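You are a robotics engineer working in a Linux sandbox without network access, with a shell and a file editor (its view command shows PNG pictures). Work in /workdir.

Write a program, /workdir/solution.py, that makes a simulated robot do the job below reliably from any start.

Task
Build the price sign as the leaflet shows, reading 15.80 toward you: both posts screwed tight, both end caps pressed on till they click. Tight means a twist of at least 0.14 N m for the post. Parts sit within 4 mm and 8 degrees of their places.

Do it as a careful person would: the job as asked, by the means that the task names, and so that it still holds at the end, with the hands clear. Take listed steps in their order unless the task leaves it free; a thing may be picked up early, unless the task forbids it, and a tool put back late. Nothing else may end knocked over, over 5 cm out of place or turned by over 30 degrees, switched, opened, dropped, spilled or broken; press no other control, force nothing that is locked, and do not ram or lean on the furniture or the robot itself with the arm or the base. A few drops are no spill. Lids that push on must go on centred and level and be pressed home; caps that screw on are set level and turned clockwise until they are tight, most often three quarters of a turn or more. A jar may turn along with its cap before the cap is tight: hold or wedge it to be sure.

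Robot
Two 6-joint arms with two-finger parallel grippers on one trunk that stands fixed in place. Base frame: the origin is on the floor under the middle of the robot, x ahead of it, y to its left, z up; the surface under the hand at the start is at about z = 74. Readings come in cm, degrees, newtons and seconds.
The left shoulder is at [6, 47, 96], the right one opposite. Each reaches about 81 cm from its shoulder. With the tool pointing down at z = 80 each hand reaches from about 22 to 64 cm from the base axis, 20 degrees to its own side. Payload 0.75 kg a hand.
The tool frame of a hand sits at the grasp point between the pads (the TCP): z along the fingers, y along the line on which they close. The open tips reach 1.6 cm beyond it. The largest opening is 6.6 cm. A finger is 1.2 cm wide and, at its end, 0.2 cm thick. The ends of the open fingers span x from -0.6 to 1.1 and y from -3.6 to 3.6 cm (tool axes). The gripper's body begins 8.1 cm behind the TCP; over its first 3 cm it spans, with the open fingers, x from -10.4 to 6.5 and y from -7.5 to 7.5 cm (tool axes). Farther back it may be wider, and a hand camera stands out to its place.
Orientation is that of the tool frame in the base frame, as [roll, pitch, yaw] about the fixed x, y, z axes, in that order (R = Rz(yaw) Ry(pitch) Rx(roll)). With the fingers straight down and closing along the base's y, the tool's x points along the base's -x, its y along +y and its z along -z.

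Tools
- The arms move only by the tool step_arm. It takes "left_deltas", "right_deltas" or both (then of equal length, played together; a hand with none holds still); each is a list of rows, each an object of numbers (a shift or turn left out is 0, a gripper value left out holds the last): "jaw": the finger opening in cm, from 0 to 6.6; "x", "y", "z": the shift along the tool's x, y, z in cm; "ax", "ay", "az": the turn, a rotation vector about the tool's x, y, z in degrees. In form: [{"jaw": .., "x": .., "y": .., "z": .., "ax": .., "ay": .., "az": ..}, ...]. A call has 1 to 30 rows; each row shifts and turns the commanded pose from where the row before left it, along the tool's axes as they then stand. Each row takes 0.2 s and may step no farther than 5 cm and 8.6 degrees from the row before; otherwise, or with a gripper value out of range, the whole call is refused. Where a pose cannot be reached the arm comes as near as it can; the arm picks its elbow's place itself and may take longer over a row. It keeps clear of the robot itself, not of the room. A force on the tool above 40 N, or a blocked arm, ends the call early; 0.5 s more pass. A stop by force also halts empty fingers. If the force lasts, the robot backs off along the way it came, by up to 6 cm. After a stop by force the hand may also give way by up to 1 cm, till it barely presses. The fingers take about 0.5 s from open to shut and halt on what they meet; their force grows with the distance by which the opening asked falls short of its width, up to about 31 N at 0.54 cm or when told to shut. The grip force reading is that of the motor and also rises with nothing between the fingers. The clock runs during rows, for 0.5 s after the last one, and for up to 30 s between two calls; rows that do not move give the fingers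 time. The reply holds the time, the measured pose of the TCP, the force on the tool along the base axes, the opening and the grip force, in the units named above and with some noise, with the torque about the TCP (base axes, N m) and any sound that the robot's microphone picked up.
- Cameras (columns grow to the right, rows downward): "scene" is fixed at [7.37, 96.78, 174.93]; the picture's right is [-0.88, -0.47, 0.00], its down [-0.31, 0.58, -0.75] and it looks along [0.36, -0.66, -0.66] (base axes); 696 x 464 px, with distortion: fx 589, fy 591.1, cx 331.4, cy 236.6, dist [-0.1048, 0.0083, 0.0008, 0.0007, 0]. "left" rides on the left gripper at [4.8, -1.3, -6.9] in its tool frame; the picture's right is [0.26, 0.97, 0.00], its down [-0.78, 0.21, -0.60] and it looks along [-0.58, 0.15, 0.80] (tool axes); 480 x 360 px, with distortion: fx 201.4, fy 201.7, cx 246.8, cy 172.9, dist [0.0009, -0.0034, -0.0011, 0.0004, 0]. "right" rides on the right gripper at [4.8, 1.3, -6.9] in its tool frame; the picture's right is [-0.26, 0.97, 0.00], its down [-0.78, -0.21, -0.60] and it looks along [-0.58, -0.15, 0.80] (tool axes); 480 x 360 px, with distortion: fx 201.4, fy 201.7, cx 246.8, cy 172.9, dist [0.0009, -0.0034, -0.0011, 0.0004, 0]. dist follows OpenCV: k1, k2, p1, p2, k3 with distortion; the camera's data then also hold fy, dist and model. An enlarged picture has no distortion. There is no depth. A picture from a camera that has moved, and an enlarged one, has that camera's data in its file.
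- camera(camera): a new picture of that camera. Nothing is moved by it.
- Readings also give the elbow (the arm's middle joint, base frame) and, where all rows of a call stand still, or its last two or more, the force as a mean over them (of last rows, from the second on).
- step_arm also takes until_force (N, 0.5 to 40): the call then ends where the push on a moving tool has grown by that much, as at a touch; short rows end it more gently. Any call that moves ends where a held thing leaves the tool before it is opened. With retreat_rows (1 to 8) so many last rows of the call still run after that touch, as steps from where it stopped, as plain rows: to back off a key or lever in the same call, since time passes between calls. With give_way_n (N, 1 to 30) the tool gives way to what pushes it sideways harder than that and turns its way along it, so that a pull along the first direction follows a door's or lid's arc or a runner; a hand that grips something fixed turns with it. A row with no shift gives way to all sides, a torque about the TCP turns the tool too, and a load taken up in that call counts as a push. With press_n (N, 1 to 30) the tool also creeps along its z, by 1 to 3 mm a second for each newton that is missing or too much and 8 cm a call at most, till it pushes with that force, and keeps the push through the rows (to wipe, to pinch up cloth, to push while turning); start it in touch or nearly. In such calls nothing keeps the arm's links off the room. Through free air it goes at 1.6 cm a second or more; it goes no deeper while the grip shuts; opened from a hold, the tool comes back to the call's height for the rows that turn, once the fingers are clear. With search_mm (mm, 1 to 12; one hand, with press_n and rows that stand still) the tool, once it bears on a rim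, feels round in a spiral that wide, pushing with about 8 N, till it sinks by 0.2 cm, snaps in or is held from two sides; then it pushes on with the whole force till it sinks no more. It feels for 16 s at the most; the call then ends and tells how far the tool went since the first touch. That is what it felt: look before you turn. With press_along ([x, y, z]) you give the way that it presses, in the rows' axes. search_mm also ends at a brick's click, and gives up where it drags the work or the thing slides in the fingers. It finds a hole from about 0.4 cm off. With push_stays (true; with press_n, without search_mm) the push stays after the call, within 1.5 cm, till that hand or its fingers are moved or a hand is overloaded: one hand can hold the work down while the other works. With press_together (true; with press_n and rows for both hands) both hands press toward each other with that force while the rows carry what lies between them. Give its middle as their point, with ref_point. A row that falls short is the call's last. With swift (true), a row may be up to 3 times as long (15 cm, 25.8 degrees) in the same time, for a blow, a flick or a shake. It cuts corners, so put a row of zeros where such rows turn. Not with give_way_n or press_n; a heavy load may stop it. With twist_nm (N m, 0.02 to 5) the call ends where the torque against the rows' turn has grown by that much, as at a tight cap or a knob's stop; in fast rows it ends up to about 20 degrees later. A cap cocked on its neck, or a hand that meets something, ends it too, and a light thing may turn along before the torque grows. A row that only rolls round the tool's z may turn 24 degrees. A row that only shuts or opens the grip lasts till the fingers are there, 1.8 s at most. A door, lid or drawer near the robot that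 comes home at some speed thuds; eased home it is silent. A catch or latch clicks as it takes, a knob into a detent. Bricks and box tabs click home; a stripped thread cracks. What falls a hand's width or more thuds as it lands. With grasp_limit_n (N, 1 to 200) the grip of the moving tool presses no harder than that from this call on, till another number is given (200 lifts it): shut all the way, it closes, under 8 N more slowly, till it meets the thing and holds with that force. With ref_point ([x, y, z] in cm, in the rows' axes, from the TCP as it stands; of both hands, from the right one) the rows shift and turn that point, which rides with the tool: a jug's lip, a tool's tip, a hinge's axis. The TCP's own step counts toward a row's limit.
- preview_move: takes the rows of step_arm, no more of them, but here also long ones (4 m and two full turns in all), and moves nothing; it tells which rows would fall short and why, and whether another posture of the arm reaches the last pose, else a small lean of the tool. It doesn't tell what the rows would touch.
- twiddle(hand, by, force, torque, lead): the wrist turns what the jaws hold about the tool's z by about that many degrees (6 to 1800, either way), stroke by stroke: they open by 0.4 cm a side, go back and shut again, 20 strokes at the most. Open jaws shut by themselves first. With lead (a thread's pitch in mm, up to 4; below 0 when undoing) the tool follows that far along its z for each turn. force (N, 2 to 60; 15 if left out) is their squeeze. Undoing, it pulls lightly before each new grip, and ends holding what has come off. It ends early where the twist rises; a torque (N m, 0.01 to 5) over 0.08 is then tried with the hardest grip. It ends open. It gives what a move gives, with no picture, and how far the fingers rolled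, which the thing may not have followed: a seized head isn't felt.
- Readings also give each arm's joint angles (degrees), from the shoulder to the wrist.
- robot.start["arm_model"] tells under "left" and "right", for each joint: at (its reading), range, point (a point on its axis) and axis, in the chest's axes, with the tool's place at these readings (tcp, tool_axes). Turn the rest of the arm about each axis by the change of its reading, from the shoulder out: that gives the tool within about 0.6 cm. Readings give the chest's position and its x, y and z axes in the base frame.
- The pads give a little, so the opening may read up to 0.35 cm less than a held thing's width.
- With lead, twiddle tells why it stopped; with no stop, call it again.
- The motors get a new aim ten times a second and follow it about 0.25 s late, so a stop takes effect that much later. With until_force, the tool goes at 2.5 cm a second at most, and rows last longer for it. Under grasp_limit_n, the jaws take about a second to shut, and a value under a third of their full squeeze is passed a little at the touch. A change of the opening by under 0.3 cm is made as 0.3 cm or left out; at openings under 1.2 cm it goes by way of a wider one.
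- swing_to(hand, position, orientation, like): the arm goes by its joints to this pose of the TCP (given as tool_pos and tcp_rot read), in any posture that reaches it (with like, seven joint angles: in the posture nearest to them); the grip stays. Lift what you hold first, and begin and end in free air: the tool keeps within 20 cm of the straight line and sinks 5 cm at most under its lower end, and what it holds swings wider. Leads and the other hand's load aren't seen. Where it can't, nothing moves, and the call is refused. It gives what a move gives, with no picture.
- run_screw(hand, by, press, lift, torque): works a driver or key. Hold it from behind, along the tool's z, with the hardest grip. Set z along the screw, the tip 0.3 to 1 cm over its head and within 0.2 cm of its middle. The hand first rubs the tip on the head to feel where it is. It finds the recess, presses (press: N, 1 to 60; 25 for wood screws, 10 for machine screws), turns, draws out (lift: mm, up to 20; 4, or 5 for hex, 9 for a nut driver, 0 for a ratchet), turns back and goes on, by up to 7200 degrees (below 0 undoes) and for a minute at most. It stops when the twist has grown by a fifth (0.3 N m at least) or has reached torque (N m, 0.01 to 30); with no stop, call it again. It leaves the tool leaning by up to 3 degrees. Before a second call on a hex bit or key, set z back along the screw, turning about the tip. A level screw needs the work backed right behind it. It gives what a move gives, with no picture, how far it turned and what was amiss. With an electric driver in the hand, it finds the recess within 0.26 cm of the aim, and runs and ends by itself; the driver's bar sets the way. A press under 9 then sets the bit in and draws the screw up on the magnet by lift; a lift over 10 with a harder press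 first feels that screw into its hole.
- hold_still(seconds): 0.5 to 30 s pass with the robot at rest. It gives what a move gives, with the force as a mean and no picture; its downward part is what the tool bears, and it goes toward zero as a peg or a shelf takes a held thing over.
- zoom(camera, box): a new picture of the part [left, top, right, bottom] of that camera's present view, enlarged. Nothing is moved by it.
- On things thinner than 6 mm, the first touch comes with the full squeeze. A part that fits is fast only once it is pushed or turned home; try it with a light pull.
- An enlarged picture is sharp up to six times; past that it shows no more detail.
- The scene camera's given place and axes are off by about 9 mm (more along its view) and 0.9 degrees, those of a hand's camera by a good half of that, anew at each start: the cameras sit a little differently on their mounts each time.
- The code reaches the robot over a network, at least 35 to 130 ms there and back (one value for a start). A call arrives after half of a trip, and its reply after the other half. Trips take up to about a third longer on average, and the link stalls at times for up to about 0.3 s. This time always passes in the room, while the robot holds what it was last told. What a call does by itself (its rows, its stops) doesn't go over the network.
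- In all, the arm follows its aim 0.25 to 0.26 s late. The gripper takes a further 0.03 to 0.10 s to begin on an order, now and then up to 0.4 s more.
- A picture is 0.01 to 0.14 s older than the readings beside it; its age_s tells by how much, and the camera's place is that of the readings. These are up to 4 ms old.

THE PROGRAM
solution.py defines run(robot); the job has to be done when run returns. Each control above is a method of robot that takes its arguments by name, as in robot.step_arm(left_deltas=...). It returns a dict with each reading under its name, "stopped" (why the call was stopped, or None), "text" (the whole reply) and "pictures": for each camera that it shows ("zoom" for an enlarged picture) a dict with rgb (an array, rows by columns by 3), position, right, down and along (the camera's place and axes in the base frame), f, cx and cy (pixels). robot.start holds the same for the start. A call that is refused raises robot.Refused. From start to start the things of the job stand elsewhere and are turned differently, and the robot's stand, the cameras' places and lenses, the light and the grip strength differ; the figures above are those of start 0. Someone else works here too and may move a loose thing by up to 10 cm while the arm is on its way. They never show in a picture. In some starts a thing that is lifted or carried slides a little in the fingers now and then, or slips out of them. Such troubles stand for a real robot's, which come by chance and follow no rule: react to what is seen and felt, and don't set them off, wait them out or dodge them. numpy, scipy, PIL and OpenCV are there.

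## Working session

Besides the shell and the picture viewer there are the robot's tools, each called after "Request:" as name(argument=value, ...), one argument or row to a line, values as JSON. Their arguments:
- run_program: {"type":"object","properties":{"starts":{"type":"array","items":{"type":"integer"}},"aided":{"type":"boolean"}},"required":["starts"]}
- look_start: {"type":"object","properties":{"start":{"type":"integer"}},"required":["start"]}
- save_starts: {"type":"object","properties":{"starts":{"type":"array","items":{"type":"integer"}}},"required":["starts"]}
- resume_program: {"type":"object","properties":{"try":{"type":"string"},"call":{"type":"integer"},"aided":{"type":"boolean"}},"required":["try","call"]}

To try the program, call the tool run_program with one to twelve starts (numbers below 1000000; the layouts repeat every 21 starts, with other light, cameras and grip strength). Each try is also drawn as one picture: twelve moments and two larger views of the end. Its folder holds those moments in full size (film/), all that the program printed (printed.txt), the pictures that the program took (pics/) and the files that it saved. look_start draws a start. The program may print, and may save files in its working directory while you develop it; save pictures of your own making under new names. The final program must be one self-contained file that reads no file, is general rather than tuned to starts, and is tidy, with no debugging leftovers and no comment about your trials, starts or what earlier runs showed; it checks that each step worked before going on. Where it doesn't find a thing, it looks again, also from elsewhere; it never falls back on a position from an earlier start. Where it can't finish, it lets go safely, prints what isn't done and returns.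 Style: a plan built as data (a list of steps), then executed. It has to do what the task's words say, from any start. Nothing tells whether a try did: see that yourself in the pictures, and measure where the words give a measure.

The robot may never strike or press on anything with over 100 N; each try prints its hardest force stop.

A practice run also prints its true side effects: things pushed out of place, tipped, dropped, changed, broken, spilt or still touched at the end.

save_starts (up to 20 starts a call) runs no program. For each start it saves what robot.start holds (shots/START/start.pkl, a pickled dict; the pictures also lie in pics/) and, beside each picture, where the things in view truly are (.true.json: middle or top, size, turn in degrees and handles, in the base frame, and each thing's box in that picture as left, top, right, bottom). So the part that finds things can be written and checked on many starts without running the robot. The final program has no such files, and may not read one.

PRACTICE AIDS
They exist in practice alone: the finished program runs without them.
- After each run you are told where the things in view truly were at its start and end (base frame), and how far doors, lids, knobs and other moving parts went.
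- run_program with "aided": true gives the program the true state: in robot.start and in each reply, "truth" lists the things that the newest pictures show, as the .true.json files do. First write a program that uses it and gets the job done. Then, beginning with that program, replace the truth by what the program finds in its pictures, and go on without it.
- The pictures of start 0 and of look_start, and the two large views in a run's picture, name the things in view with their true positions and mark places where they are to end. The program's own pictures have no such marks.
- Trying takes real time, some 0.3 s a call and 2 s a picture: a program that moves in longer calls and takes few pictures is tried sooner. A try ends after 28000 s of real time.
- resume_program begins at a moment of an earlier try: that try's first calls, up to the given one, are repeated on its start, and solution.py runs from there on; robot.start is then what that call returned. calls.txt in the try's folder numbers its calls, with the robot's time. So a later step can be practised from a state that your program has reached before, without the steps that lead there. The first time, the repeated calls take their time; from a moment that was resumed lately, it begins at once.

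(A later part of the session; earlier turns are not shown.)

View /tmp/m.png

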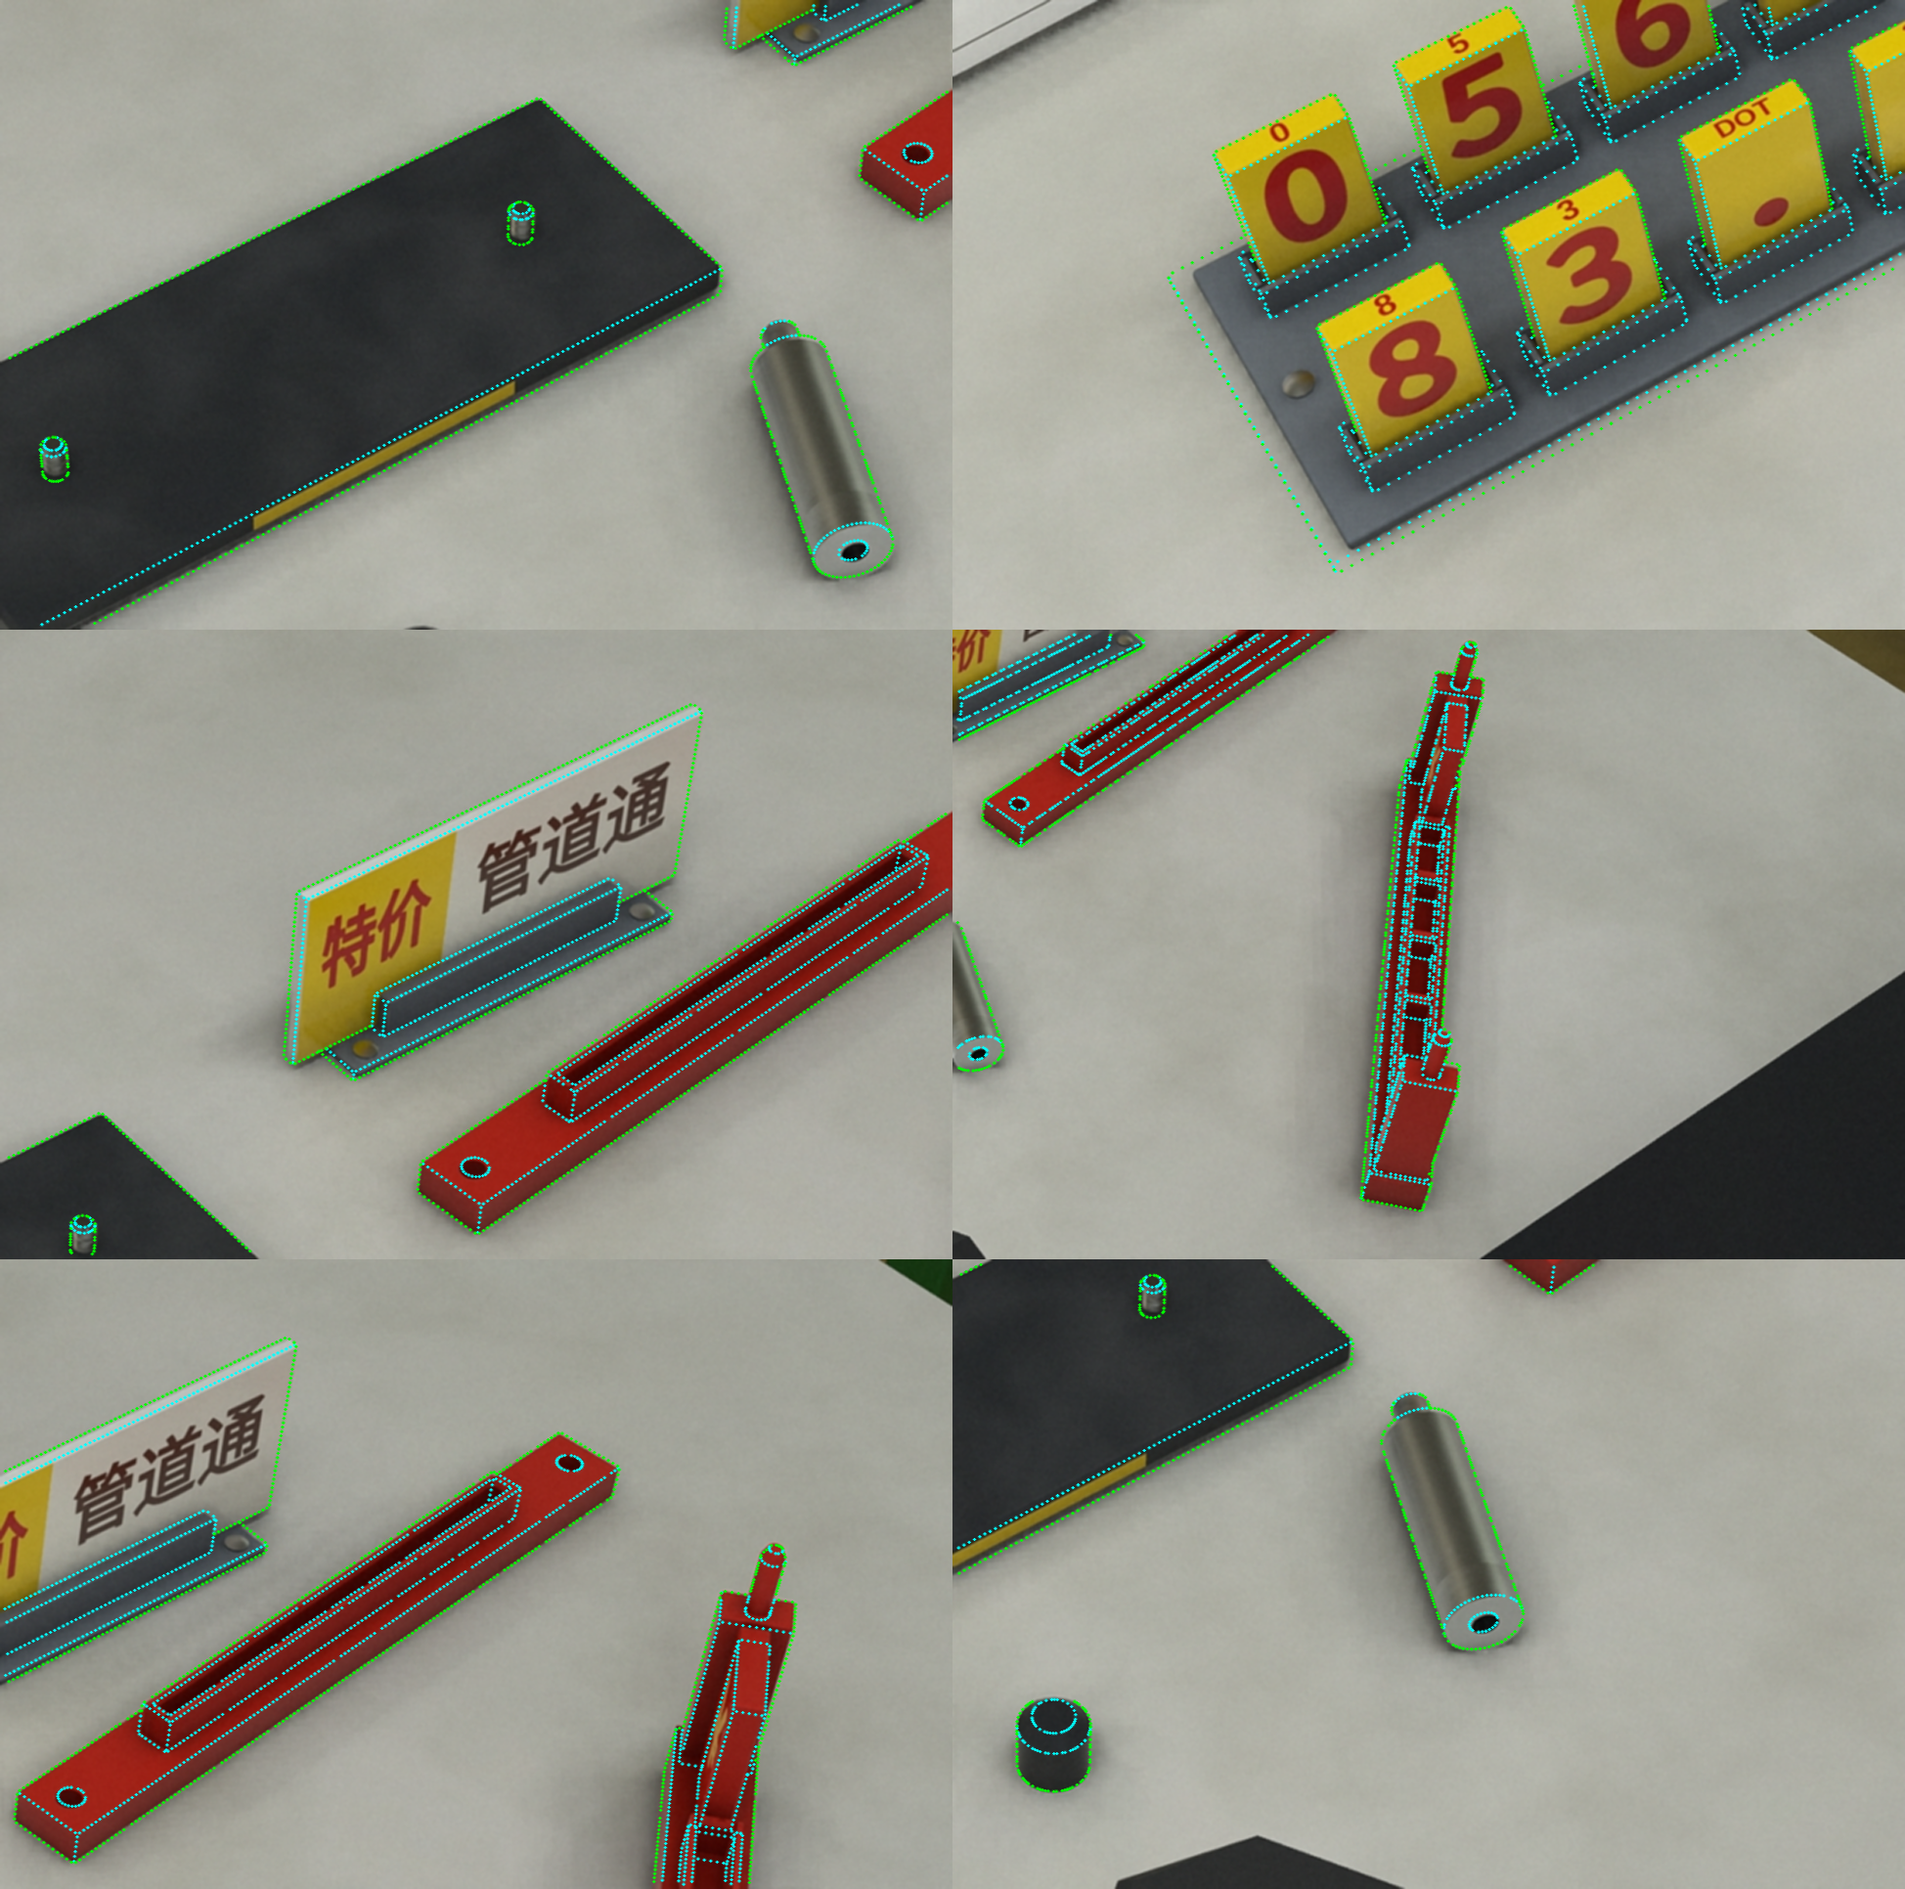

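```bash
cd /workdir; ls; ls dev runs; cat solution.py; wc -l dev/*.py
```

```text
dev
pics
runs
shots
solution.py
start0
dev:
__pycache__
arm0.py
draw.py
kin.py
models.py
mont.py
t_fk.py
t_fric.py
t_geo.py
vis.py

runs:
002_start1
003_start0
004_start7
005_start4
006_start4
007_start25
007_start4
007_start46
008_start15
008_start6
008_start7
009_start6
010_start13
010_start15
import sys, pickle; sys.path.insert(0,'/workdir/dev')
from arm0 import *
from vis import unit
def tool_for(side, cam_at, target, roll=0):
    """tool pose whose camera is at cam_at and sees target at a point 15 deg above picture centre"""
    pass
def run(robot):
    rng=np.random.default_rng(int(robot.start['left_tool_pos'][0]*100))
    L,R=Arm(robot,'left'),Arm(robot,'right'); rec=Rec(robot)
    tr={}
    for t in robot.start['truth']: tr.setdefault(t['name'],[]).append(t)
    card=np.array(tr['offer card'][0]['centre']); base=card+[-4,30,-3]; rack=base+[-5,30,2]
    park=np.array([-85,-20,110,0,90,0.])
    R.to_q(park); 
    # fingers
    for A,sg in ((L,1),(R,-1)):
        A.to(pose((40,62*sg,92),DOWN))
        for w in (6.6,4.5,2.5,1.0,0):
            A.jaw(w); A.send([A.qc]*2); rec.shot(A.side,tag='fing',arm=A); rec.shot(A.side,[120,60,360,240] if w>3 else [190,80,320,178],tag='fingz',arm=A)
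        A.jaw(6.6)
    for A,O,targets in ((L,R,[rack,rack,(rack+base)/2]),(R,L,[np.array(tr['sign frame'][0]['centre']),np.array(tr['top rail'][0]['centre'])])):
        O.to_q(park); A.to(pose((35,30*(1 if A is L else -1),102),DOWN))
        n=0
        while n<26:
            tg=targets[rng.integers(len(targets))]
            Rm=rot(rng.normal(size=3)*[.3,.3,0])@rz(rng.uniform(-130,130))@DOWN
            d=Rm@unit([-0.25,0,1]); T=pose(tg-d*rng.uniform(12,24)+rng.normal(size=3)*1.5,Rm)
            q=ik(A.side,T,A.q)
            if q is None or T[2,3]<(88 if A is L else 91) or T[0,3]>base[0]+2 or abs(q[3])>80 or q[4]<20 or q[4]>115 or abs(q[5])>165 or q[2]<30: continue
            if min(fk(A.side,A.q+(q-A.q)*f)[2,3] for f in np.linspace(0,1,9))<87: continue
            A.to_q(q); A.send([A.qc]*2); rec.shot(A.side,tag='cal',arm=A); n+=1
            if n%4==0:
                for d in (1,-1):
                    A.to_q(A.q+d*np.array([2,-2,-2,4,4,4.])); A.to_q(q); A.send([A.qc]*2); rec.shot(A.side,tag='cal',arm=A)
    rec.save()
   69 dev/arm0.py
   24 dev/draw.py
   67 dev/kin.py
   22 dev/models.py
   12 dev/mont.py
   20 dev/t_fk.py
   15 dev/t_fric.py
   35 dev/t_geo.py
  336 dev/vis.py
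  600 total
```

```bash
cd /workdir; cat dev/kin.py dev/arm0.py
```

```text
import numpy as np
from scipy.spatial.transform import Rotation

def rot(v):
    """Rotation matrix of a rotation vector in radians."""
    x, y, z = v
    a = (x * x + y * y + z * z) ** 0.5
    K = np.array([[0.0, -z, y], [z, 0.0, -x], [-y, x, 0.0]])
    if a < 1e-9:
        return np.eye(3) + K
    return np.eye(3) + np.sin(a) / a * K + (1 - np.cos(a)) / (a * a) * K @ K
def rotvec(R): return Rotation.from_matrix(R).as_rotvec()
def rx(d): return rot((np.radians(d), 0, 0))
def ry(d): return rot((0, np.radians(d), 0))
def rz(d): return rot((0, 0, np.radians(d)))
def pose(p=(0, 0, 0), R=None):
    T = np.eye(4); T[:3, 3] = p
    if R is not None: T[:3, :3] = R
    return T
def inv(T): return pose(-T[:3, :3].T @ T[:3, 3], T[:3, :3].T)
def apply(T, P): return np.asarray(P) @ T[:3, :3].T + T[:3, 3]
DOWN = np.diag([-1.0, 1.0, -1.0])
UPPER = np.array([5.955, 0, 30.0]); FORE = 30.0; HAND = 19.98
def shoulder(side): return np.array([6.0, 47.0 if side == 'left' else -47.0, 96.0])
def signs(side):
    s = -1.0 if side == 'left' else 1.0
    return np.array([s, 1, 1, s, 1, s])
LO = np.array([-175, -104, 2, -175, -105, -175.0]); HI = np.array([175, 70, 178, 175, 126, 175.0])
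def chain(side, q):
    """q in degrees (as read); returns tool pose, joint points, joint axes."""
    s = signs(side); a = q * s
    R1 = rz(a[0]); R2 = R1 @ ry(a[1]); R3 = R2 @ ry(a[2]); R4 = R3 @ rz(a[3]); R5 = R4 @ ry(a[4]); R6 = R5 @ rz(a[5])
    S = shoulder(side); E = S + R2 @ UPPER; W = E + FORE * R3[:, 2]
    T = pose(W + HAND * R5[:, 2], R6)
    return T, np.array([S, S, E, W, W, W]), np.array([R1[:, 2], R1[:, 1], R1[:, 1], R3[:, 2], R4[:, 1], R5[:, 2]]) * s[:, None]
def fk(side, q): return chain(side, q)[0]
def jac(side, q):
    T, P, A = chain(side, q)
    return np.vstack([np.cross(A, T[:3, 3] - P).T, A.T])
def ik_all(side, T):
    w = T[:3, 3] - HAND * T[:3, 2] - shoulder(side)
    r, d = np.hypot(w[0], w[1]), np.linalg.norm(w)
    L = np.linalg.norm(UPPER); off = np.arctan2(UPPER[0], UPPER[2])
    c = (d * d - L * L - FORE ** 2) / (2 * L * FORE)
    if abs(c) > 1: return []
    b = np.arccos(c)
    a1 = np.degrees(np.arctan2(w[1], w[0]))
    a2 = np.degrees(np.arctan2(r, w[2]) - np.arctan2(FORE * np.sin(b), L + FORE * np.cos(b)) - off)
    a3 = np.degrees(b + off)
    M = (rz(a1) @ ry(a2 + a3)).T @ T[:3, :3]
    out = []
    for s in (1, -1):
        a5 = np.degrees(np.arctan2(s * np.hypot(M[0, 2], M[1, 2]), M[2, 2]))
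        a4 = np.degrees(np.arctan2(s * M[1, 2], s * M[0, 2])); a6 = np.degrees(np.arctan2(s * M[2, 1], -s * M[2, 0]))
        out.append(np.array([a1, a2, a3, a4, a5, a6]) * signs(side))
    return out
def ik(side, T, like):
    s = ik_all(side, T)
    if not s: return None
    return min(s, key=lambda q: np.abs(q - like).sum())
def read_pose(r, side):
    return pose(r[side + '_tool_pos'], Rotation.from_euler('xyz', r[side + '_tcp_rot'], degrees=True).as_matrix())
def read_q(r, side): return np.delete(np.array(r[side + '_joint angles'], float), 2)
def euler(T): return [float(v) for v in Rotation.from_matrix(T[:3, :3]).as_euler('xyz', degrees=True)]
def row(A, B):
    D = inv(A) @ B; v = np.degrees(rotvec(D[:3, :3]))
    return dict(x=float(D[0, 3]), y=float(D[1, 3]), z=float(D[2, 3]), ax=float(v[0]), ay=float(v[1]), az=float(v[2]))
from kin import *
import pickle
def band(q):
    s2, s3 = np.sin(np.radians(q[1] + 11)), np.sin(np.radians(q[1] + q[2]))
    lo = np.array([-0.15, -(0.5 + 1.9 * s2 + 1.0 * s3), -0.77, -0.1, -0.24, -0.16])
    hi = np.array([0.15, 0.5 - 0.55 * s2 - 0.5 * s3, 0.07, 0.15, 0.18, 0.15])
    return lo, hi
class Arm:
    def __init__(s, robot, side):
        s.robot, s.side = robot, side
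        s.read(robot.start); s.qc = s.q.copy()
    def read(s, r):
        s.r = r; s.T = read_pose(r, s.side); q = read_q(r, s.side)
        q2 = ik(s.side, s.T, q); s.q = q if q2 is None or np.abs(q2-q).max()>1 else q2
    def send(s, qcs, jaw=None, **kw):
        rows = []; A = fk(s.side, s.qc)
        for q in qcs:
            B = fk(s.side, q); rows.append(row(A, B)); A = B
        if jaw is not None: rows[0]['jaw'] = jaw
        for i in range(0, len(rows), 30):
            r = s.robot.step_arm(**{s.side + '_deltas': rows[i:i + 30]}, **kw); s.read(r)
            if r['stopped']:
                s.qc = s.q.copy(); return r
        s.qc = qcs[-1].copy(); return r
    def follow(s, qs, **kw):
        out = []; prev = s.q; lag = s.qc - s.q
        for q in qs:
            lo, hi = band(q); d = q - prev
            lag = np.where(d > 0.01, hi, np.where(d < -0.01, lo, lag)); out.append(q + lag); prev = q
        return s.send(out, **kw)
    def to_q(s, q, step=3.0, **kw):
        n = 1
        while True:
            qs = [s.q + (q - s.q) * (i + 1) / n for i in range(n)]
            Ts = [fk(s.side, x) for x in [s.q] + qs]
            if all(np.linalg.norm(a[:3, 3] - b[:3, 3]) < step and np.linalg.norm(rotvec(a[:3, :3].T @ b[:3, :3])) < np.radians(5.5) for a, b in zip(Ts, Ts[1:])): break
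            n += 1 + n // 5
        return s.follow(qs, **kw)
    def to(s, T, **kw): return s.to_q(ik(s.side, T, s.q), **kw)
    def line(s, T, step=1.5, **kw):
        d = T[:3, 3] - s.T[:3, 3]; w = rotvec(T[:3, :3] @ s.T[:3, :3].T)
        n = int(max(np.linalg.norm(d) / step, np.degrees(np.linalg.norm(w)) / 5)) + 1
        qs = []; q = s.q
        for i in range(n):
            f = (i + 1) / n; q = ik(s.side, pose(s.T[:3, 3] + f * d, rot(w * f) @ s.T[:3, :3]), q); qs.append(q)
        return s.follow(qs, **kw)
    def nudge(s, q, gain=1.0):
        e = q - s.q; lo, hi = band(q); lag = s.qc - s.q
        m = np.array([0.12, 0.2, 0.2, 0.1, 0.15, 0.1])
        tol = np.array([0.015, 0.02, 0.03, 0.06, 0.06, 0.1])
        lag2 = np.where(e > tol, np.maximum(lag, hi - m), np.where(e < -tol, np.minimum(lag, lo + m), lag))
        return s.send([s.q + lag2 + np.where(np.abs(e) > tol, gain * e, 0)])
    def jaw(s, w, **kw):
        r = s.robot.step_arm(**{s.side + '_deltas': [{'jaw': w}]}, **kw); s.read(r); return r
class Rec:
    def __init__(s, robot): s.robot = robot; s.log = []; s.last = robot.start
    def shot(s, cam, box=None, tag='', arm=None):
        if box is None: box = [0, 0, 696, 464] if cam == 'scene' else [0, 0, 480, 360]
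        r = s.robot.zoom(camera=cam, box=[float(b) for b in box])
        d = dict(r['pictures']['zoom']); d.update(cam=cam, tag=tag, truth=r.get('truth'))
        if arm is not None: d.update(q=arm.q.copy(), qc=arm.qc.copy(), tool=arm.T.copy(), jaw=arm.r[arm.side + '_gripper_width'], side=arm.side)
        s.log.append(d); return d
    def at(s, P, half, tag=''):
        c = s.robot.start['pictures']['scene']; d = np.array(P) - c['position']
        z = d @ c['along']; x, y = d @ c['right'] / z, d @ c['down'] / z
        k = 1 + c['dist'][0] * (x * x + y * y)
        u, v = c['cx'] + c['f'] * x * k, c['cy'] + c['fy'] * y * k; h = max(half * c['f'] / z, 39)
        return s.shot('scene', [max(u - 1.5 * h, 0), max(v - h, 0), min(u + 1.5 * h, 696), min(v + h, 464)], tag)
    def save(s): pickle.dump(s.log, open('rec.pkl', 'wb'))
```

```bash
cd /workdir; cat dev/vis.py dev/models.py dev/draw.py
```

```text
import cv2
import numpy as np
from kin import *

class Shape:
    """A part made of boxes (x0, x1, y0, y1, z0, z1), turned pieces (x, y, [(z, r), ...]) and holes (x, y, z, r, side)."""

    def __init__(self, colour, boxes=(), lathes=(), holes=(), step=0.2):
        self.colour, self.lathes = colour, lathes
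        b = np.array(boxes, float).reshape(-1, 3, 2)
        self.lo, self.hi = b[:, :, 0], b[:, :, 1]
        self.rods = np.array([(x, y, z0, z1, (r0 + r1) / 2) for x, y, pr in lathes
                              for (z0, r0), (z1, r1) in zip(pr, pr[1:]) if z1 > z0]).reshape(-1, 5)
        rows = []
        eye = np.eye(3)
        for m, (lo, hi) in enumerate(zip(self.lo, self.hi)):
            for k in range(3):
                i, j = (k + 1) % 3, (k + 2) % 3
                n = max(2, int((hi[k] - lo[k]) / step))
                for si in (0, 1):
                    for sj in (0, 1):
                        for f in (np.arange(n) + 0.5) / n:
                            p = lo + f * (hi - lo)
                            p[i], p[j] = (lo, hi)[si][i], (lo, hi)[sj][j]
                            rows.append(np.r_[p, eye[k], eye[i] * (2 * si - 1), eye[j] * (2 * sj - 1), 0, m * 6 + i * 2 + si, m * 6 + j * 2 + sj])
        for m, (x, y, pr) in enumerate(lathes):
            pr = [(pr[0][0], 0)] + list(pr) + [(pr[-1][0], 0)]
            for v, ((z0, r0), (z, r), (z1, r1)) in enumerate(zip(pr, pr[1:], pr[2:])):
                for a in np.linspace(0, 2 * np.pi, max(16, int(r * 9 / step)), endpoint=False):
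                    u = np.array([np.cos(a), np.sin(a), 0])
                    n1, n2 = u * (z - z0) - eye[2] * (r - r0), u * (z1 - z) - eye[2] * (r1 - r)
                    rows.append(np.r_[np.array([x, y, z]) + r * u, -u[1], u[0], 0, unit(n1), unit(n2), 0, 1000 + m * 20 + v, -1])
        E = np.array(rows)
        side = [self.inside(E[:, :3] + 0.02 * (a * E[:, 6:9] + b * E[:, 9:12])) for a, b in ((1, -1), (-1, 1), (1, 1))]
        filled = np.sum(side, axis=0)
        turned = E[:, 13] >= 1000
        E[:, 12] = filled == 2
        E = E[np.where(turned, ~side[2] | (filled == 2), (filled == 0) | (filled == 2))]
        for m, (x, y, z, r, s) in enumerate(holes):
            for a in np.linspace(0, 2 * np.pi, 24, endpoint=False):
                u = np.array([np.cos(a), np.sin(a), 0])
                E = np.vstack([E, np.r_[np.array([x, y, z]) + r * u, -u[1], u[0], 0, s * eye[2], s * eye[2], 2, 2000 + m, -1]])
        self.edges = E
        self.low, self.high = E[:, :3].min(0), E[:, :3].max(0)

    def inside(self, P):
        hit = ((P[:, None] > self.lo) & (P[:, None] < self.hi)).all(2).any(1)
        for x, y, z0, z1, r in self.rods:
            hit |= (np.hypot(P[:, 0] - x, P[:, 1] - y) < r) & (P[:, 2] > z0) & (P[:, 2] < z1)
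        return hit

    def first_hit(self, c, D, shrink=0.0):
        """For rays c + t D: the least t at which they meet the part."""
        D = np.where(np.abs(D) < 1e-9, 1e-9, D)
        t = np.full(len(D), np.inf)
        if len(self.lo):
            a, b = (self.lo + shrink - c)[None] / D[:, None], (self.hi - shrink - c)[None] / D[:, None]
            near, far = np.minimum(a, b).max(2), np.maximum(a, b).min(2)
            t = np.where((near < far) & (near > 0), near, np.inf).min(1)
        for x, y, z0, z1, r in self.rods:
            o = c[:2] - (x, y)
            A, B = (D[:, :2] ** 2).sum(1), D[:, :2] @ o
            root = B * B - A * (o @ o - (r - 2 * shrink) ** 2)
            s = np.sqrt(np.maximum(root, 0))
            za, zb = (z0 + shrink - c[2]) / D[:, 2], (z1 - shrink - c[2]) / D[:, 2]
            near, far = np.maximum((-B - s) / A, np.minimum(za, zb)), np.minimum((-B + s) / A, np.maximum(za, zb))
            t = np.minimum(t, np.where((root > 0) & (near < far) & (near > 0), near, np.inf))
        return t

    def seen_from(self, c):
        """Edge points that face a camera at c: place, tangent, outward direction, whether on the outline."""
        E = self.edges
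        to = c - E[:, :3]
        to /= np.linalg.norm(to, axis=1)[:, None]
        f1, f2 = (to * E[:, 6:9]).sum(1), (to * E[:, 9:12]).sum(1)
        keep = (np.maximum(f1, f2) > 0.05) | (E[:, 12] == 1)
        outline = (np.minimum(f1, f2) < 0) & (E[:, 12] == 0)
        out = [np.c_[E[:, :6], E[:, 6:9] + E[:, 9:12], outline, E[:, 6:]][keep]]
        for m, (x, y, pr) in enumerate(self.lathes):
            d, a0 = np.hypot(c[0] - x, c[1] - y), np.arctan2(c[1] - y, c[0] - x)
            for v, ((z0, r0), (z1, r1)) in enumerate(zip(pr, pr[1:])):
                if z1 - z0 < 0.15:
                    continue
                k = (r0 + (r1 - r0) / (z1 - z0) * (c[2] - z0)) / max(d, 1e-6)
                for a in (a0 + np.arccos(k), a0 - np.arccos(k)) if abs(k) < 1 else ():
                    u = np.array([np.cos(a), np.sin(a), 0])
                    p0, p1 = np.array([x, y, z0]) + r0 * u, np.array([x, y, z1]) + r1 * u
                    n = max(2, int((z1 - z0) / 0.12))
                    f = (np.arange(n)[:, None] + 0.5) / n
                    out.append(np.c_[p0 + f * (p1 - p0), np.tile(np.r_[unit(p1 - p0), u, 1, u, u, 3, 1500 + m * 20 + v, -1], (n, 1))])
        return np.vstack(out)

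def unit(v):
    return np.asarray(v, float) / np.linalg.norm(v)

class Node:
    """A pose, in the world or on another node, with or without a shape."""

    def __init__(self, name, T, shape=None, parent=None):
        self.name, self.T, self.shape, self.parent = name, T, shape, parent

    @property
    def world(self):
        return self.T if self.parent is None else self.parent.world @ self.T

    @property
    def at(self):
        return self.world[:3, 3]

    def line(self):
        return [self] + (self.parent.line() if self.parent else [])

    def attach(self, parent):
        self.T, self.parent = self.world if parent is None else inv(parent.world) @ self.world, parent

def soft(x, lo, hi):
    return np.clip((x - lo) / (hi - lo), 0, 1)

def likeness(colour, rgb, white):
    """How much pixels look like a part's colour, from 0 to 1."""
    c = rgb / white
    r, g, b = c[..., 0], c[..., 1], c[..., 2]
    top = np.maximum(np.maximum(r, g), b) + 0.02
    vivid = 1 - np.minimum(np.minimum(r, g), b) / top
    if colour == 'red':
        return soft((r - np.maximum(g, b)) / top, 0.22, 0.45)
    if colour == 'yellow':
        return soft((np.minimum(r, g) - b) / top, 0.2, 0.4) * soft(g / top, 0.45, 0.6)
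    plain = np.maximum(1 - soft(vivid, 0.3, 0.5), 1 - soft(top, 0.15, 0.25))
    if colour == 'black':
        return plain * (1 - soft(top, 0.42, 0.62))
    if colour == 'grey':
        return plain * (1 - soft(top, 0.65, 0.85))
    return plain

class View:
    """A picture and the node of the camera that took it."""

    def __init__(self, pic, camera, white=None):
        self.camera, self.f, self.centre = camera, pic['f'], np.array([pic['cx'], pic['cy']])
        self.rgb = cv2.GaussianBlur(pic['rgb'].astype(np.float32), (0, 0), 0.7)
        self.h, self.w = self.rgb.shape[:2]
        self.white = table_colour(self.rgb) if white is None else white
        self.blind = np.zeros((self.h, self.w), np.uint8)

    def project(self, P):
        C = apply(inv(self.camera.world), P)
        return self.f * C[..., :2] / np.maximum(C[..., 2:], 1e-3) + self.centre, C[..., 2]

    def rays(self, uv):
        d = (np.asarray(uv, float) - self.centre) / self.f
        return np.concatenate([d, np.ones(d.shape[:-1] + (1,))], -1) @ self.camera.world[:3, :3].T

    def on_level(self, uv, z):
        d, c = self.rays(uv), self.camera.at
        return c + d * (z - c[2]) / d[..., 2:]

    def sample(self, uv):
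        uv = uv.astype(np.float32)
        return cv2.remap(self.rgb, uv[..., 0], uv[..., 1], cv2.INTER_LINEAR, borderMode=cv2.BORDER_REPLICATE)

    def open_at(self, uv, margin=3):
        ok = (uv > margin).all(-1) & (uv[..., 0] < self.w - 1 - margin) & (uv[..., 1] < self.h - 1 - margin)
        ij = np.where(ok[..., None], uv, 0).round().astype(int)
        return ok & (self.blind[ij[..., 1], ij[..., 0]] == 0)

def table_colour(rgb):
    c = rgb[::4, ::4].reshape(-1, 3)
    c = c[c.min(1) > 0.6 * c.max(1)]
    if len(c) < 50:
        return np.full(3, 170.0, np.float32)
    light = c.sum(1)
    return np.median(c[light >= 0.8 * np.percentile(light, 90)], axis=0)

def edge_points(view, body, others, gap=4.0, most=500):
    """The visible edge points of a body, about gap pixels apart."""
    W, cam = body.world, view.camera.at
    S = body.shape.seen_from(apply(inv(W), cam))
    P = apply(W, S[:, :3])
    uv, z = view.project(P)
    t = view.project(P + 0.02 * S[:, 3:6] @ W[:3, :3].T)[0] - uv
    size = np.linalg.norm(t, axis=1)
    keep = view.open_at(uv) & (z > 1.5) & (size * z / view.f > 0.004)
    n = np.c_[t[:, 1], -t[:, 0]] / (size[:, None] + 1e-9)
    n *= np.sign(((view.project(P + 0.02 * S[:, 6:9] @ W[:3, :3].T)[0] - uv) * n).sum(1) + 1e-9)[:, None]
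    idx = np.flatnonzero(keep)
    cell = np.c_[np.floor(uv[idx] / gap), np.round(n[idx] * 1.2), S[idx, 9]].astype(np.int64)
    idx = idx[np.unique(cell @ np.array([1, 1000, 10 ** 6, 10 ** 7, 10 ** 8]), return_index=True)[1]]
    if len(idx) > 3 * most:
        idx = idx[np.linspace(0, len(idx) - 1, 3 * most).astype(int)]
    free, outer = np.ones(len(idx), bool), S[idx, 9] > 0
    beside = view.rays(uv[idx] + 2.5 * n[idx]) * z[idx, None]
    for other in [body] + [o for o in others if o is not body]:
        I = inv(other.world)
        c = apply(I, cam)
        free &= other.shape.first_hit(c, (P[idx] - cam) @ I[:3, :3].T, 0.015) > 1
        t = other.shape.first_hit(c, beside @ I[:3, :3].T)
        if other.shape.colour == body.shape.colour:
            outer &= np.isinf(t)
        if other is not body:
            free &= t > 1 - 0.3 / z[idx]
    idx, outer = idx[free], outer[free]
    if len(idx) > most:
        pick = np.linspace(0, len(idx) - 1, most).astype(int)
        idx, outer = idx[pick], outer[pick]
    return dict(view=view, body=body, local=S[idx, :3], uv=uv[idx], n=n[idx], outer=outer, rows=S[idx])

def edge_response(pts, reach):
    """How much the picture looks like each edge point's edge, at every pixel along its normal."""
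    view, n, colour = pts['view'], pts['n'], pts['body'].shape.colour
    s = np.arange(-reach - 3, reach + 4)
    uv = pts['uv'][:, None] + s[:, None] * n[:, None]
    t = np.c_[-n[:, 1], n[:, 0]][:, None]
    lines = [view.sample(uv + k * t) for k in (-1.5, 0, 1.5)]
    c = sum(lines) / 3
    step = np.linalg.norm(c[:, 4:-2] - c[:, 2:-4], axis=2)
    across = np.linalg.norm((lines[2] - lines[0])[:, 3:-3], axis=2) * 2 / 3
    level = c[:, 3:-3].sum(2) / view.white.sum()
    strength = step / (np.linalg.norm(view.white) * (0.25 + level))
    like = likeness(colour, c, view.white)
    within, without = like[:, :-6], like[:, 6:]
    outer = pts['outer'][:, None]
    if colour == 'metal':
        fits = within * np.where(outer, 1.0, without * 0.5)
    elif colour == 'white':
        fits = np.where(outer, 1.0, 0.5)
    else:
        fits = within * np.where(outer, 1 - 0.85 * without, 0.5 * without)
    fits = fits * soft(step / (across + 1e-3), 1.0, 2.5) * view.open_at(uv[:, 3:-3], 1)
    return strength, fits * soft(strength, 0.02, 0.16 if colour != 'metal' else 0.1)

def edge_peaks(pts, reach, count=4):
    """The best few edges along each normal: their offsets in pixels, and their weights."""
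    strength, good = edge_response(pts, reach)
    a, b, c = strength[:, :-2], strength[:, 1:-1], strength[:, 2:]
    weight = np.where((b > a) & (b >= c), good[:, 1:-1], 0)
    where = np.arange(-reach + 1, reach) + 0.5 * (a - c) / np.minimum(a - 2 * b + c, -1e-6)
    best = np.argsort(-weight * (1 - 0.3 * np.abs(where).clip(0, reach) / reach), axis=1)[:, :count]
    return np.take_along_axis(where, best, 1).clip(-reach, reach), np.take_along_axis(weight, best, 1)

def twist(T):
    return np.r_[T[:3, 3], rotvec(T[:3, :3])]

def untwist(v):
    return pose(v[:3], rot(v[3:]))

def slack(cm=(0, 0, 0), deg=(0, 0, 0)):
    """How far a pose may be off, along and about its own axes."""
    return np.r_[np.broadcast_to(cm, 3), np.radians(np.broadcast_to(deg, 3))].astype(float)

def pixel_rates(pts, nodes):
    """Where edge points now lie along their normals, and how that changes with each node's pose."""
    view, body = pts['view'], pts['body']
    P = apply(body.world, pts['local'])
    uv, z = view.project(P)
    n = pts['n']
    g = np.c_[n * view.f, -(n * (uv - view.centre)).sum(1)] / z[:, None] @ view.camera.world[:3, :3].T
    J = np.zeros((len(P), 6 * len(nodes)))
    for k, node in enumerate(nodes):
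        sign = (node in body.line()) - (node in view.camera.line())
        if sign:
            W = node.world
            J[:, 6 * k:6 * k + 6] = sign * np.c_[g @ W[:3, :3], np.cross(P - W[:3, 3], g) @ W[:3, :3]]
    return ((uv - pts['uv']) * n).sum(1), J

def fit(pairs, free, others=(), reaches=(16, 8, 4), prior=None):
    """Moves the free nodes {node: slack} so that the bodies of the (view, body) pairs lie on the pictures' edges."""
    nodes = list(free)
    home = [(prior or {}).get(node, node.T) for node in nodes]
    scale = np.concatenate([free[node] for node in nodes])
    for reach in reaches:
        sets = [edge_points(view, body, others) for view, body in pairs]
        sets = [pts for pts in sets if len(pts['uv']) > 3]
        peaks = [edge_peaks(pts, reach) for pts in sets]
        for width in np.geomspace(reach / 2, max(reach / 5, 0.7), 6):
            A = np.eye(len(scale))
            b = -np.concatenate([twist(inv(h) @ node.T) for h, node in zip(home, nodes)]) / np.where(scale > 0, scale, np.inf)
            for pts, (where, weight) in zip(sets, peaks):
                now, J = pixel_rates(pts, nodes)
                gap = where - now[:, None]
                w = weight * np.exp(-0.5 * (gap / width) ** 2)
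                total = w.sum(1)
                miss = (w * gap).sum(1) / (total + 1e-9)
                w = total / (total + 0.3) * np.where(pts['outer'], 1.0, 0.5) / (0.5 + 0.5 * width ** 2) / (1 + len(now) / 60)
                J = J * scale
                A += J.T @ (J * w[:, None])
                b += J.T @ (w * miss)
            step = np.linalg.solve(A, b) * scale
            for k, node in enumerate(nodes):
                node.T = node.T @ untwist(step[6 * k:6 * k + 6])
    return np.linalg.inv(A) * np.outer(scale, scale)

def agreement(view, body, others=(), within=1.5):
    """The share of a body's outline that lies on an edge in the picture, and how many points that is of."""
    pts = edge_points(view, body, others)
    if pts['outer'].sum() < 4:
        return 0.0, 0
    where, weight = edge_peaks(pts, 4)
    good = (weight * (np.abs(where) < within)).max(1)[pts['outer']]
    return float(np.minimum(good * 2, 1).mean()), len(good)

def colour_map(view, colour):
    if colour == 'metal':
        level = view.rgb.sum(2) / view.white.sum()
        return likeness(colour, view.rgb, view.white) * (1 - soft(level, 0.55, 0.95)) * (0.5 + 0.5 * soft(level, 0.15, 0.3))
    return likeness(colour, view.rgb, view.white)

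def best_shift(view, bodies, radius, others=()):
    """The shift in the picture, in pixels, that lays the bodies' outlines on their colours' borders, and its score."""
    k = min(1.0, 18.0 / radius)
    r = int(radius * k) + 1
    grid = np.arange(-r, r + 1)
    score, count, maps = np.zeros((2 * r + 1, 2 * r + 1)), 0, {}
    for body in bodies:
        colour = body.shape.colour
        if colour not in maps:
            m = cv2.GaussianBlur(cv2.resize(colour_map(view, colour), None, fx=k, fy=k, interpolation=cv2.INTER_AREA), (0, 0), 1.0)
            seen = cv2.erode(cv2.resize(1 - np.sign(view.blind), m.shape[::-1]), np.ones((3, 3)))
            maps[colour] = [np.pad(cv2.Sobel(m, cv2.CV_32F, 1 - a, a) * seen / 2.5, r + 1) for a in (0, 1)]
        pts = edge_points(view, body, others, gap=2.0 / k, most=400)
        uv, n = (pts['uv'][pts['outer']] + 0.5) * k - 0.5, pts['n'][pts['outer']]
        u, v = (np.round(uv).astype(int) + r + 1).T
        rows, cols = v[:, None, None] + grid[:, None], u[:, None, None] + grid
        gx, gy = maps[colour][0][rows, cols], maps[colour][1][rows, cols]
        nx, ny = n[:, 0, None, None], n[:, 1, None, None]
        score += np.clip(-(nx * gx + ny * gy) - np.abs(nx * gy - ny * gx), 0, 0.7).sum(0) / 0.7
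        count += len(u)
    j, i = np.unravel_index(np.argmax(score * (1 - 0.1 * (grid[:, None] ** 2 + grid ** 2) / r ** 2)), score.shape)
    return np.array([grid[i], grid[j]]) / k, score[j, i] / max(count, 1)

def aim(view, node, point, shift):
    """Turns a node about its camera so that a point appears shifted by so many pixels."""
    uv = view.project(point)[0]
    a, b = unit(view.rays(uv + shift)), unit(view.rays(uv))
    turn = pose(view.camera.at) @ pose(R=rot(np.cross(a, b))) @ pose(-view.camera.at)
    node.T = node.T @ inv(node.world) @ turn @ node.world
from vis import *
def slab(length, width, z0, z1, x=0.0, y=0.0):
    return (x - length / 2, x + length / 2, y - width / 2, y + width / 2, z0, z1)
def pocket(length, width, wall, z0, z1, x=0.0, y=0.0):
    return [slab(length + 2 * wall, wall, z0, z1, x, y + s * (width + wall) / 2) for s in (-1, 1)] + \
           [slab(wall, width, z0, z1, x + s * (length + wall) / 2, y) for s in (-1, 1)]
STUD = 9.0
BASE = Shape('black', [slab(27, 10, 0, 1.2)])
STUDS = Shape('metal', lathes=[(s * STUD, 0, [(1.2, 0.4), (2.35, 0.4), (2.5, 0.28)]) for s in (-1, 1)], step=0.1)
POST = Shape('metal', lathes=[(0, 0, [(0, 1.25), (8.0, 1.25), (8.0, 0.6), (9.3, 0.6), (9.6, 0.4)])], holes=[(0, 0, 0, 0.45, -1)])
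CAP = Shape('black', lathes=[(0, 0, [(0, 1.1), (1.8, 1.1), (2.2, 0.65)])], step=0.12)
TILE = Shape('yellow', [slab(3.6, 1.0, 0, 6.2)])
CARD = Shape('white', [slab(18, 0.5, 0, 7.5)])
STAND = Shape('grey', [slab(15, 3.6, 0, 0.4)] + [slab(11, 0.6, 0.4, 2.0, y=s * 0.65) for s in (-1, 1)])
RACK_SLOTS = [(x, y) for y in (-3.5, 3.5) for x in (-8.1, -2.7, 2.7, 8.1)]
RACK = Shape('grey', [slab(24.2, 11.6, 0, 0.5)] + [b for x, y in RACK_SLOTS for b in pocket(3.8, 1.2, 0.25, 0.5, 1.7, x, y)], step=0.3)
PIN = 13.5
SLOTS = [-6.2 + 4.15 * i for i in range(5)]
FRAME = Shape('red', [slab(29, 2.8, 0, 2.0), slab(1.6, 2.4, 2.0, 8.4, -PIN), slab(1.6, 2.4, 2.0, 8.4, PIN), slab(3.6, 1.0, 2.0, 8.2, -10.4)]
              + [slab(21.0, 0.25, 2.0, 3.2, SLOTS[2], s * 0.75) for s in (-1, 1)] + [slab(0.3, 1.25, 2.0, 3.2, SLOTS[0] + 4.15 * (i - 0.5)) for i in range(6)],
              lathes=[(s * PIN, 0, [(8.4, 0.4), (10.7, 0.4), (11.1, 0.22)]) for s in (-1, 1)])
RAIL = Shape('red', [slab(29.4, 2.8, 0, 1.4)] + pocket(18.4, 0.8, 0.25, 1.4, 2.8), holes=[(s * PIN, 0, 1.4, 0.47, 1) for s in (-1, 1)])
import cv2, numpy as np
from vis import *
from PIL import Image
def overlay(view, bodies, others=(), k=2, crop=None, raw=None):
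    img=np.clip(view.rgb if raw is None else raw,0,255).astype(np.uint8)
    img=cv2.resize(img,None,fx=k,fy=k,interpolation=cv2.INTER_CUBIC)
    if view.blind.any():
        cs,_=cv2.findContours(cv2.resize(view.blind,None,fx=k,fy=k,interpolation=cv2.INTER_NEAREST),cv2.RETR_LIST,cv2.CHAIN_APPROX_SIMPLE)
        cv2.drawContours(img,cs,-1,(90,90,255),1)
    for b in bodies:
        p=edge_points(view,b,others,gap=3,most=3000)
        for uv,o in zip(p['uv'],p['outer']):
            x,y=(uv+0.5)*k-0.5
            cv2.circle(img,(int(round(x*8)),int(round(y*8))),8,(0,255,0) if o else (0,255,255),-1,cv2.LINE_AA,3)
    return img
def sheet(imgs, cols, out='/tmp/m.png', scale=1):
    h=max(i.shape[0] for i in imgs); w=max(i.shape[1] for i in imgs); rows=(len(imgs)+cols-1)//cols
    W=np.zeros((h*rows,w*cols,3),np.uint8)
    for j,i in enumerate(imgs): W[(j//cols)*h:(j//cols)*h+i.shape[0],(j%cols)*w:(j%cols)*w+i.shape[1]]=i
    if scale!=1: W=cv2.resize(W,None,fx=scale,fy=scale,interpolation=cv2.INTER_AREA)
    Image.fromarray(W).save(out)
def cam_pose(p): return pose(p['position'],np.c_[p['right'],p['down'],p['along']]) @ np.eye(4)
def ortho(T):
    u,_,v=np.linalg.svd(T[:3,:3]); return pose(T[:3,3],u@v)
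```

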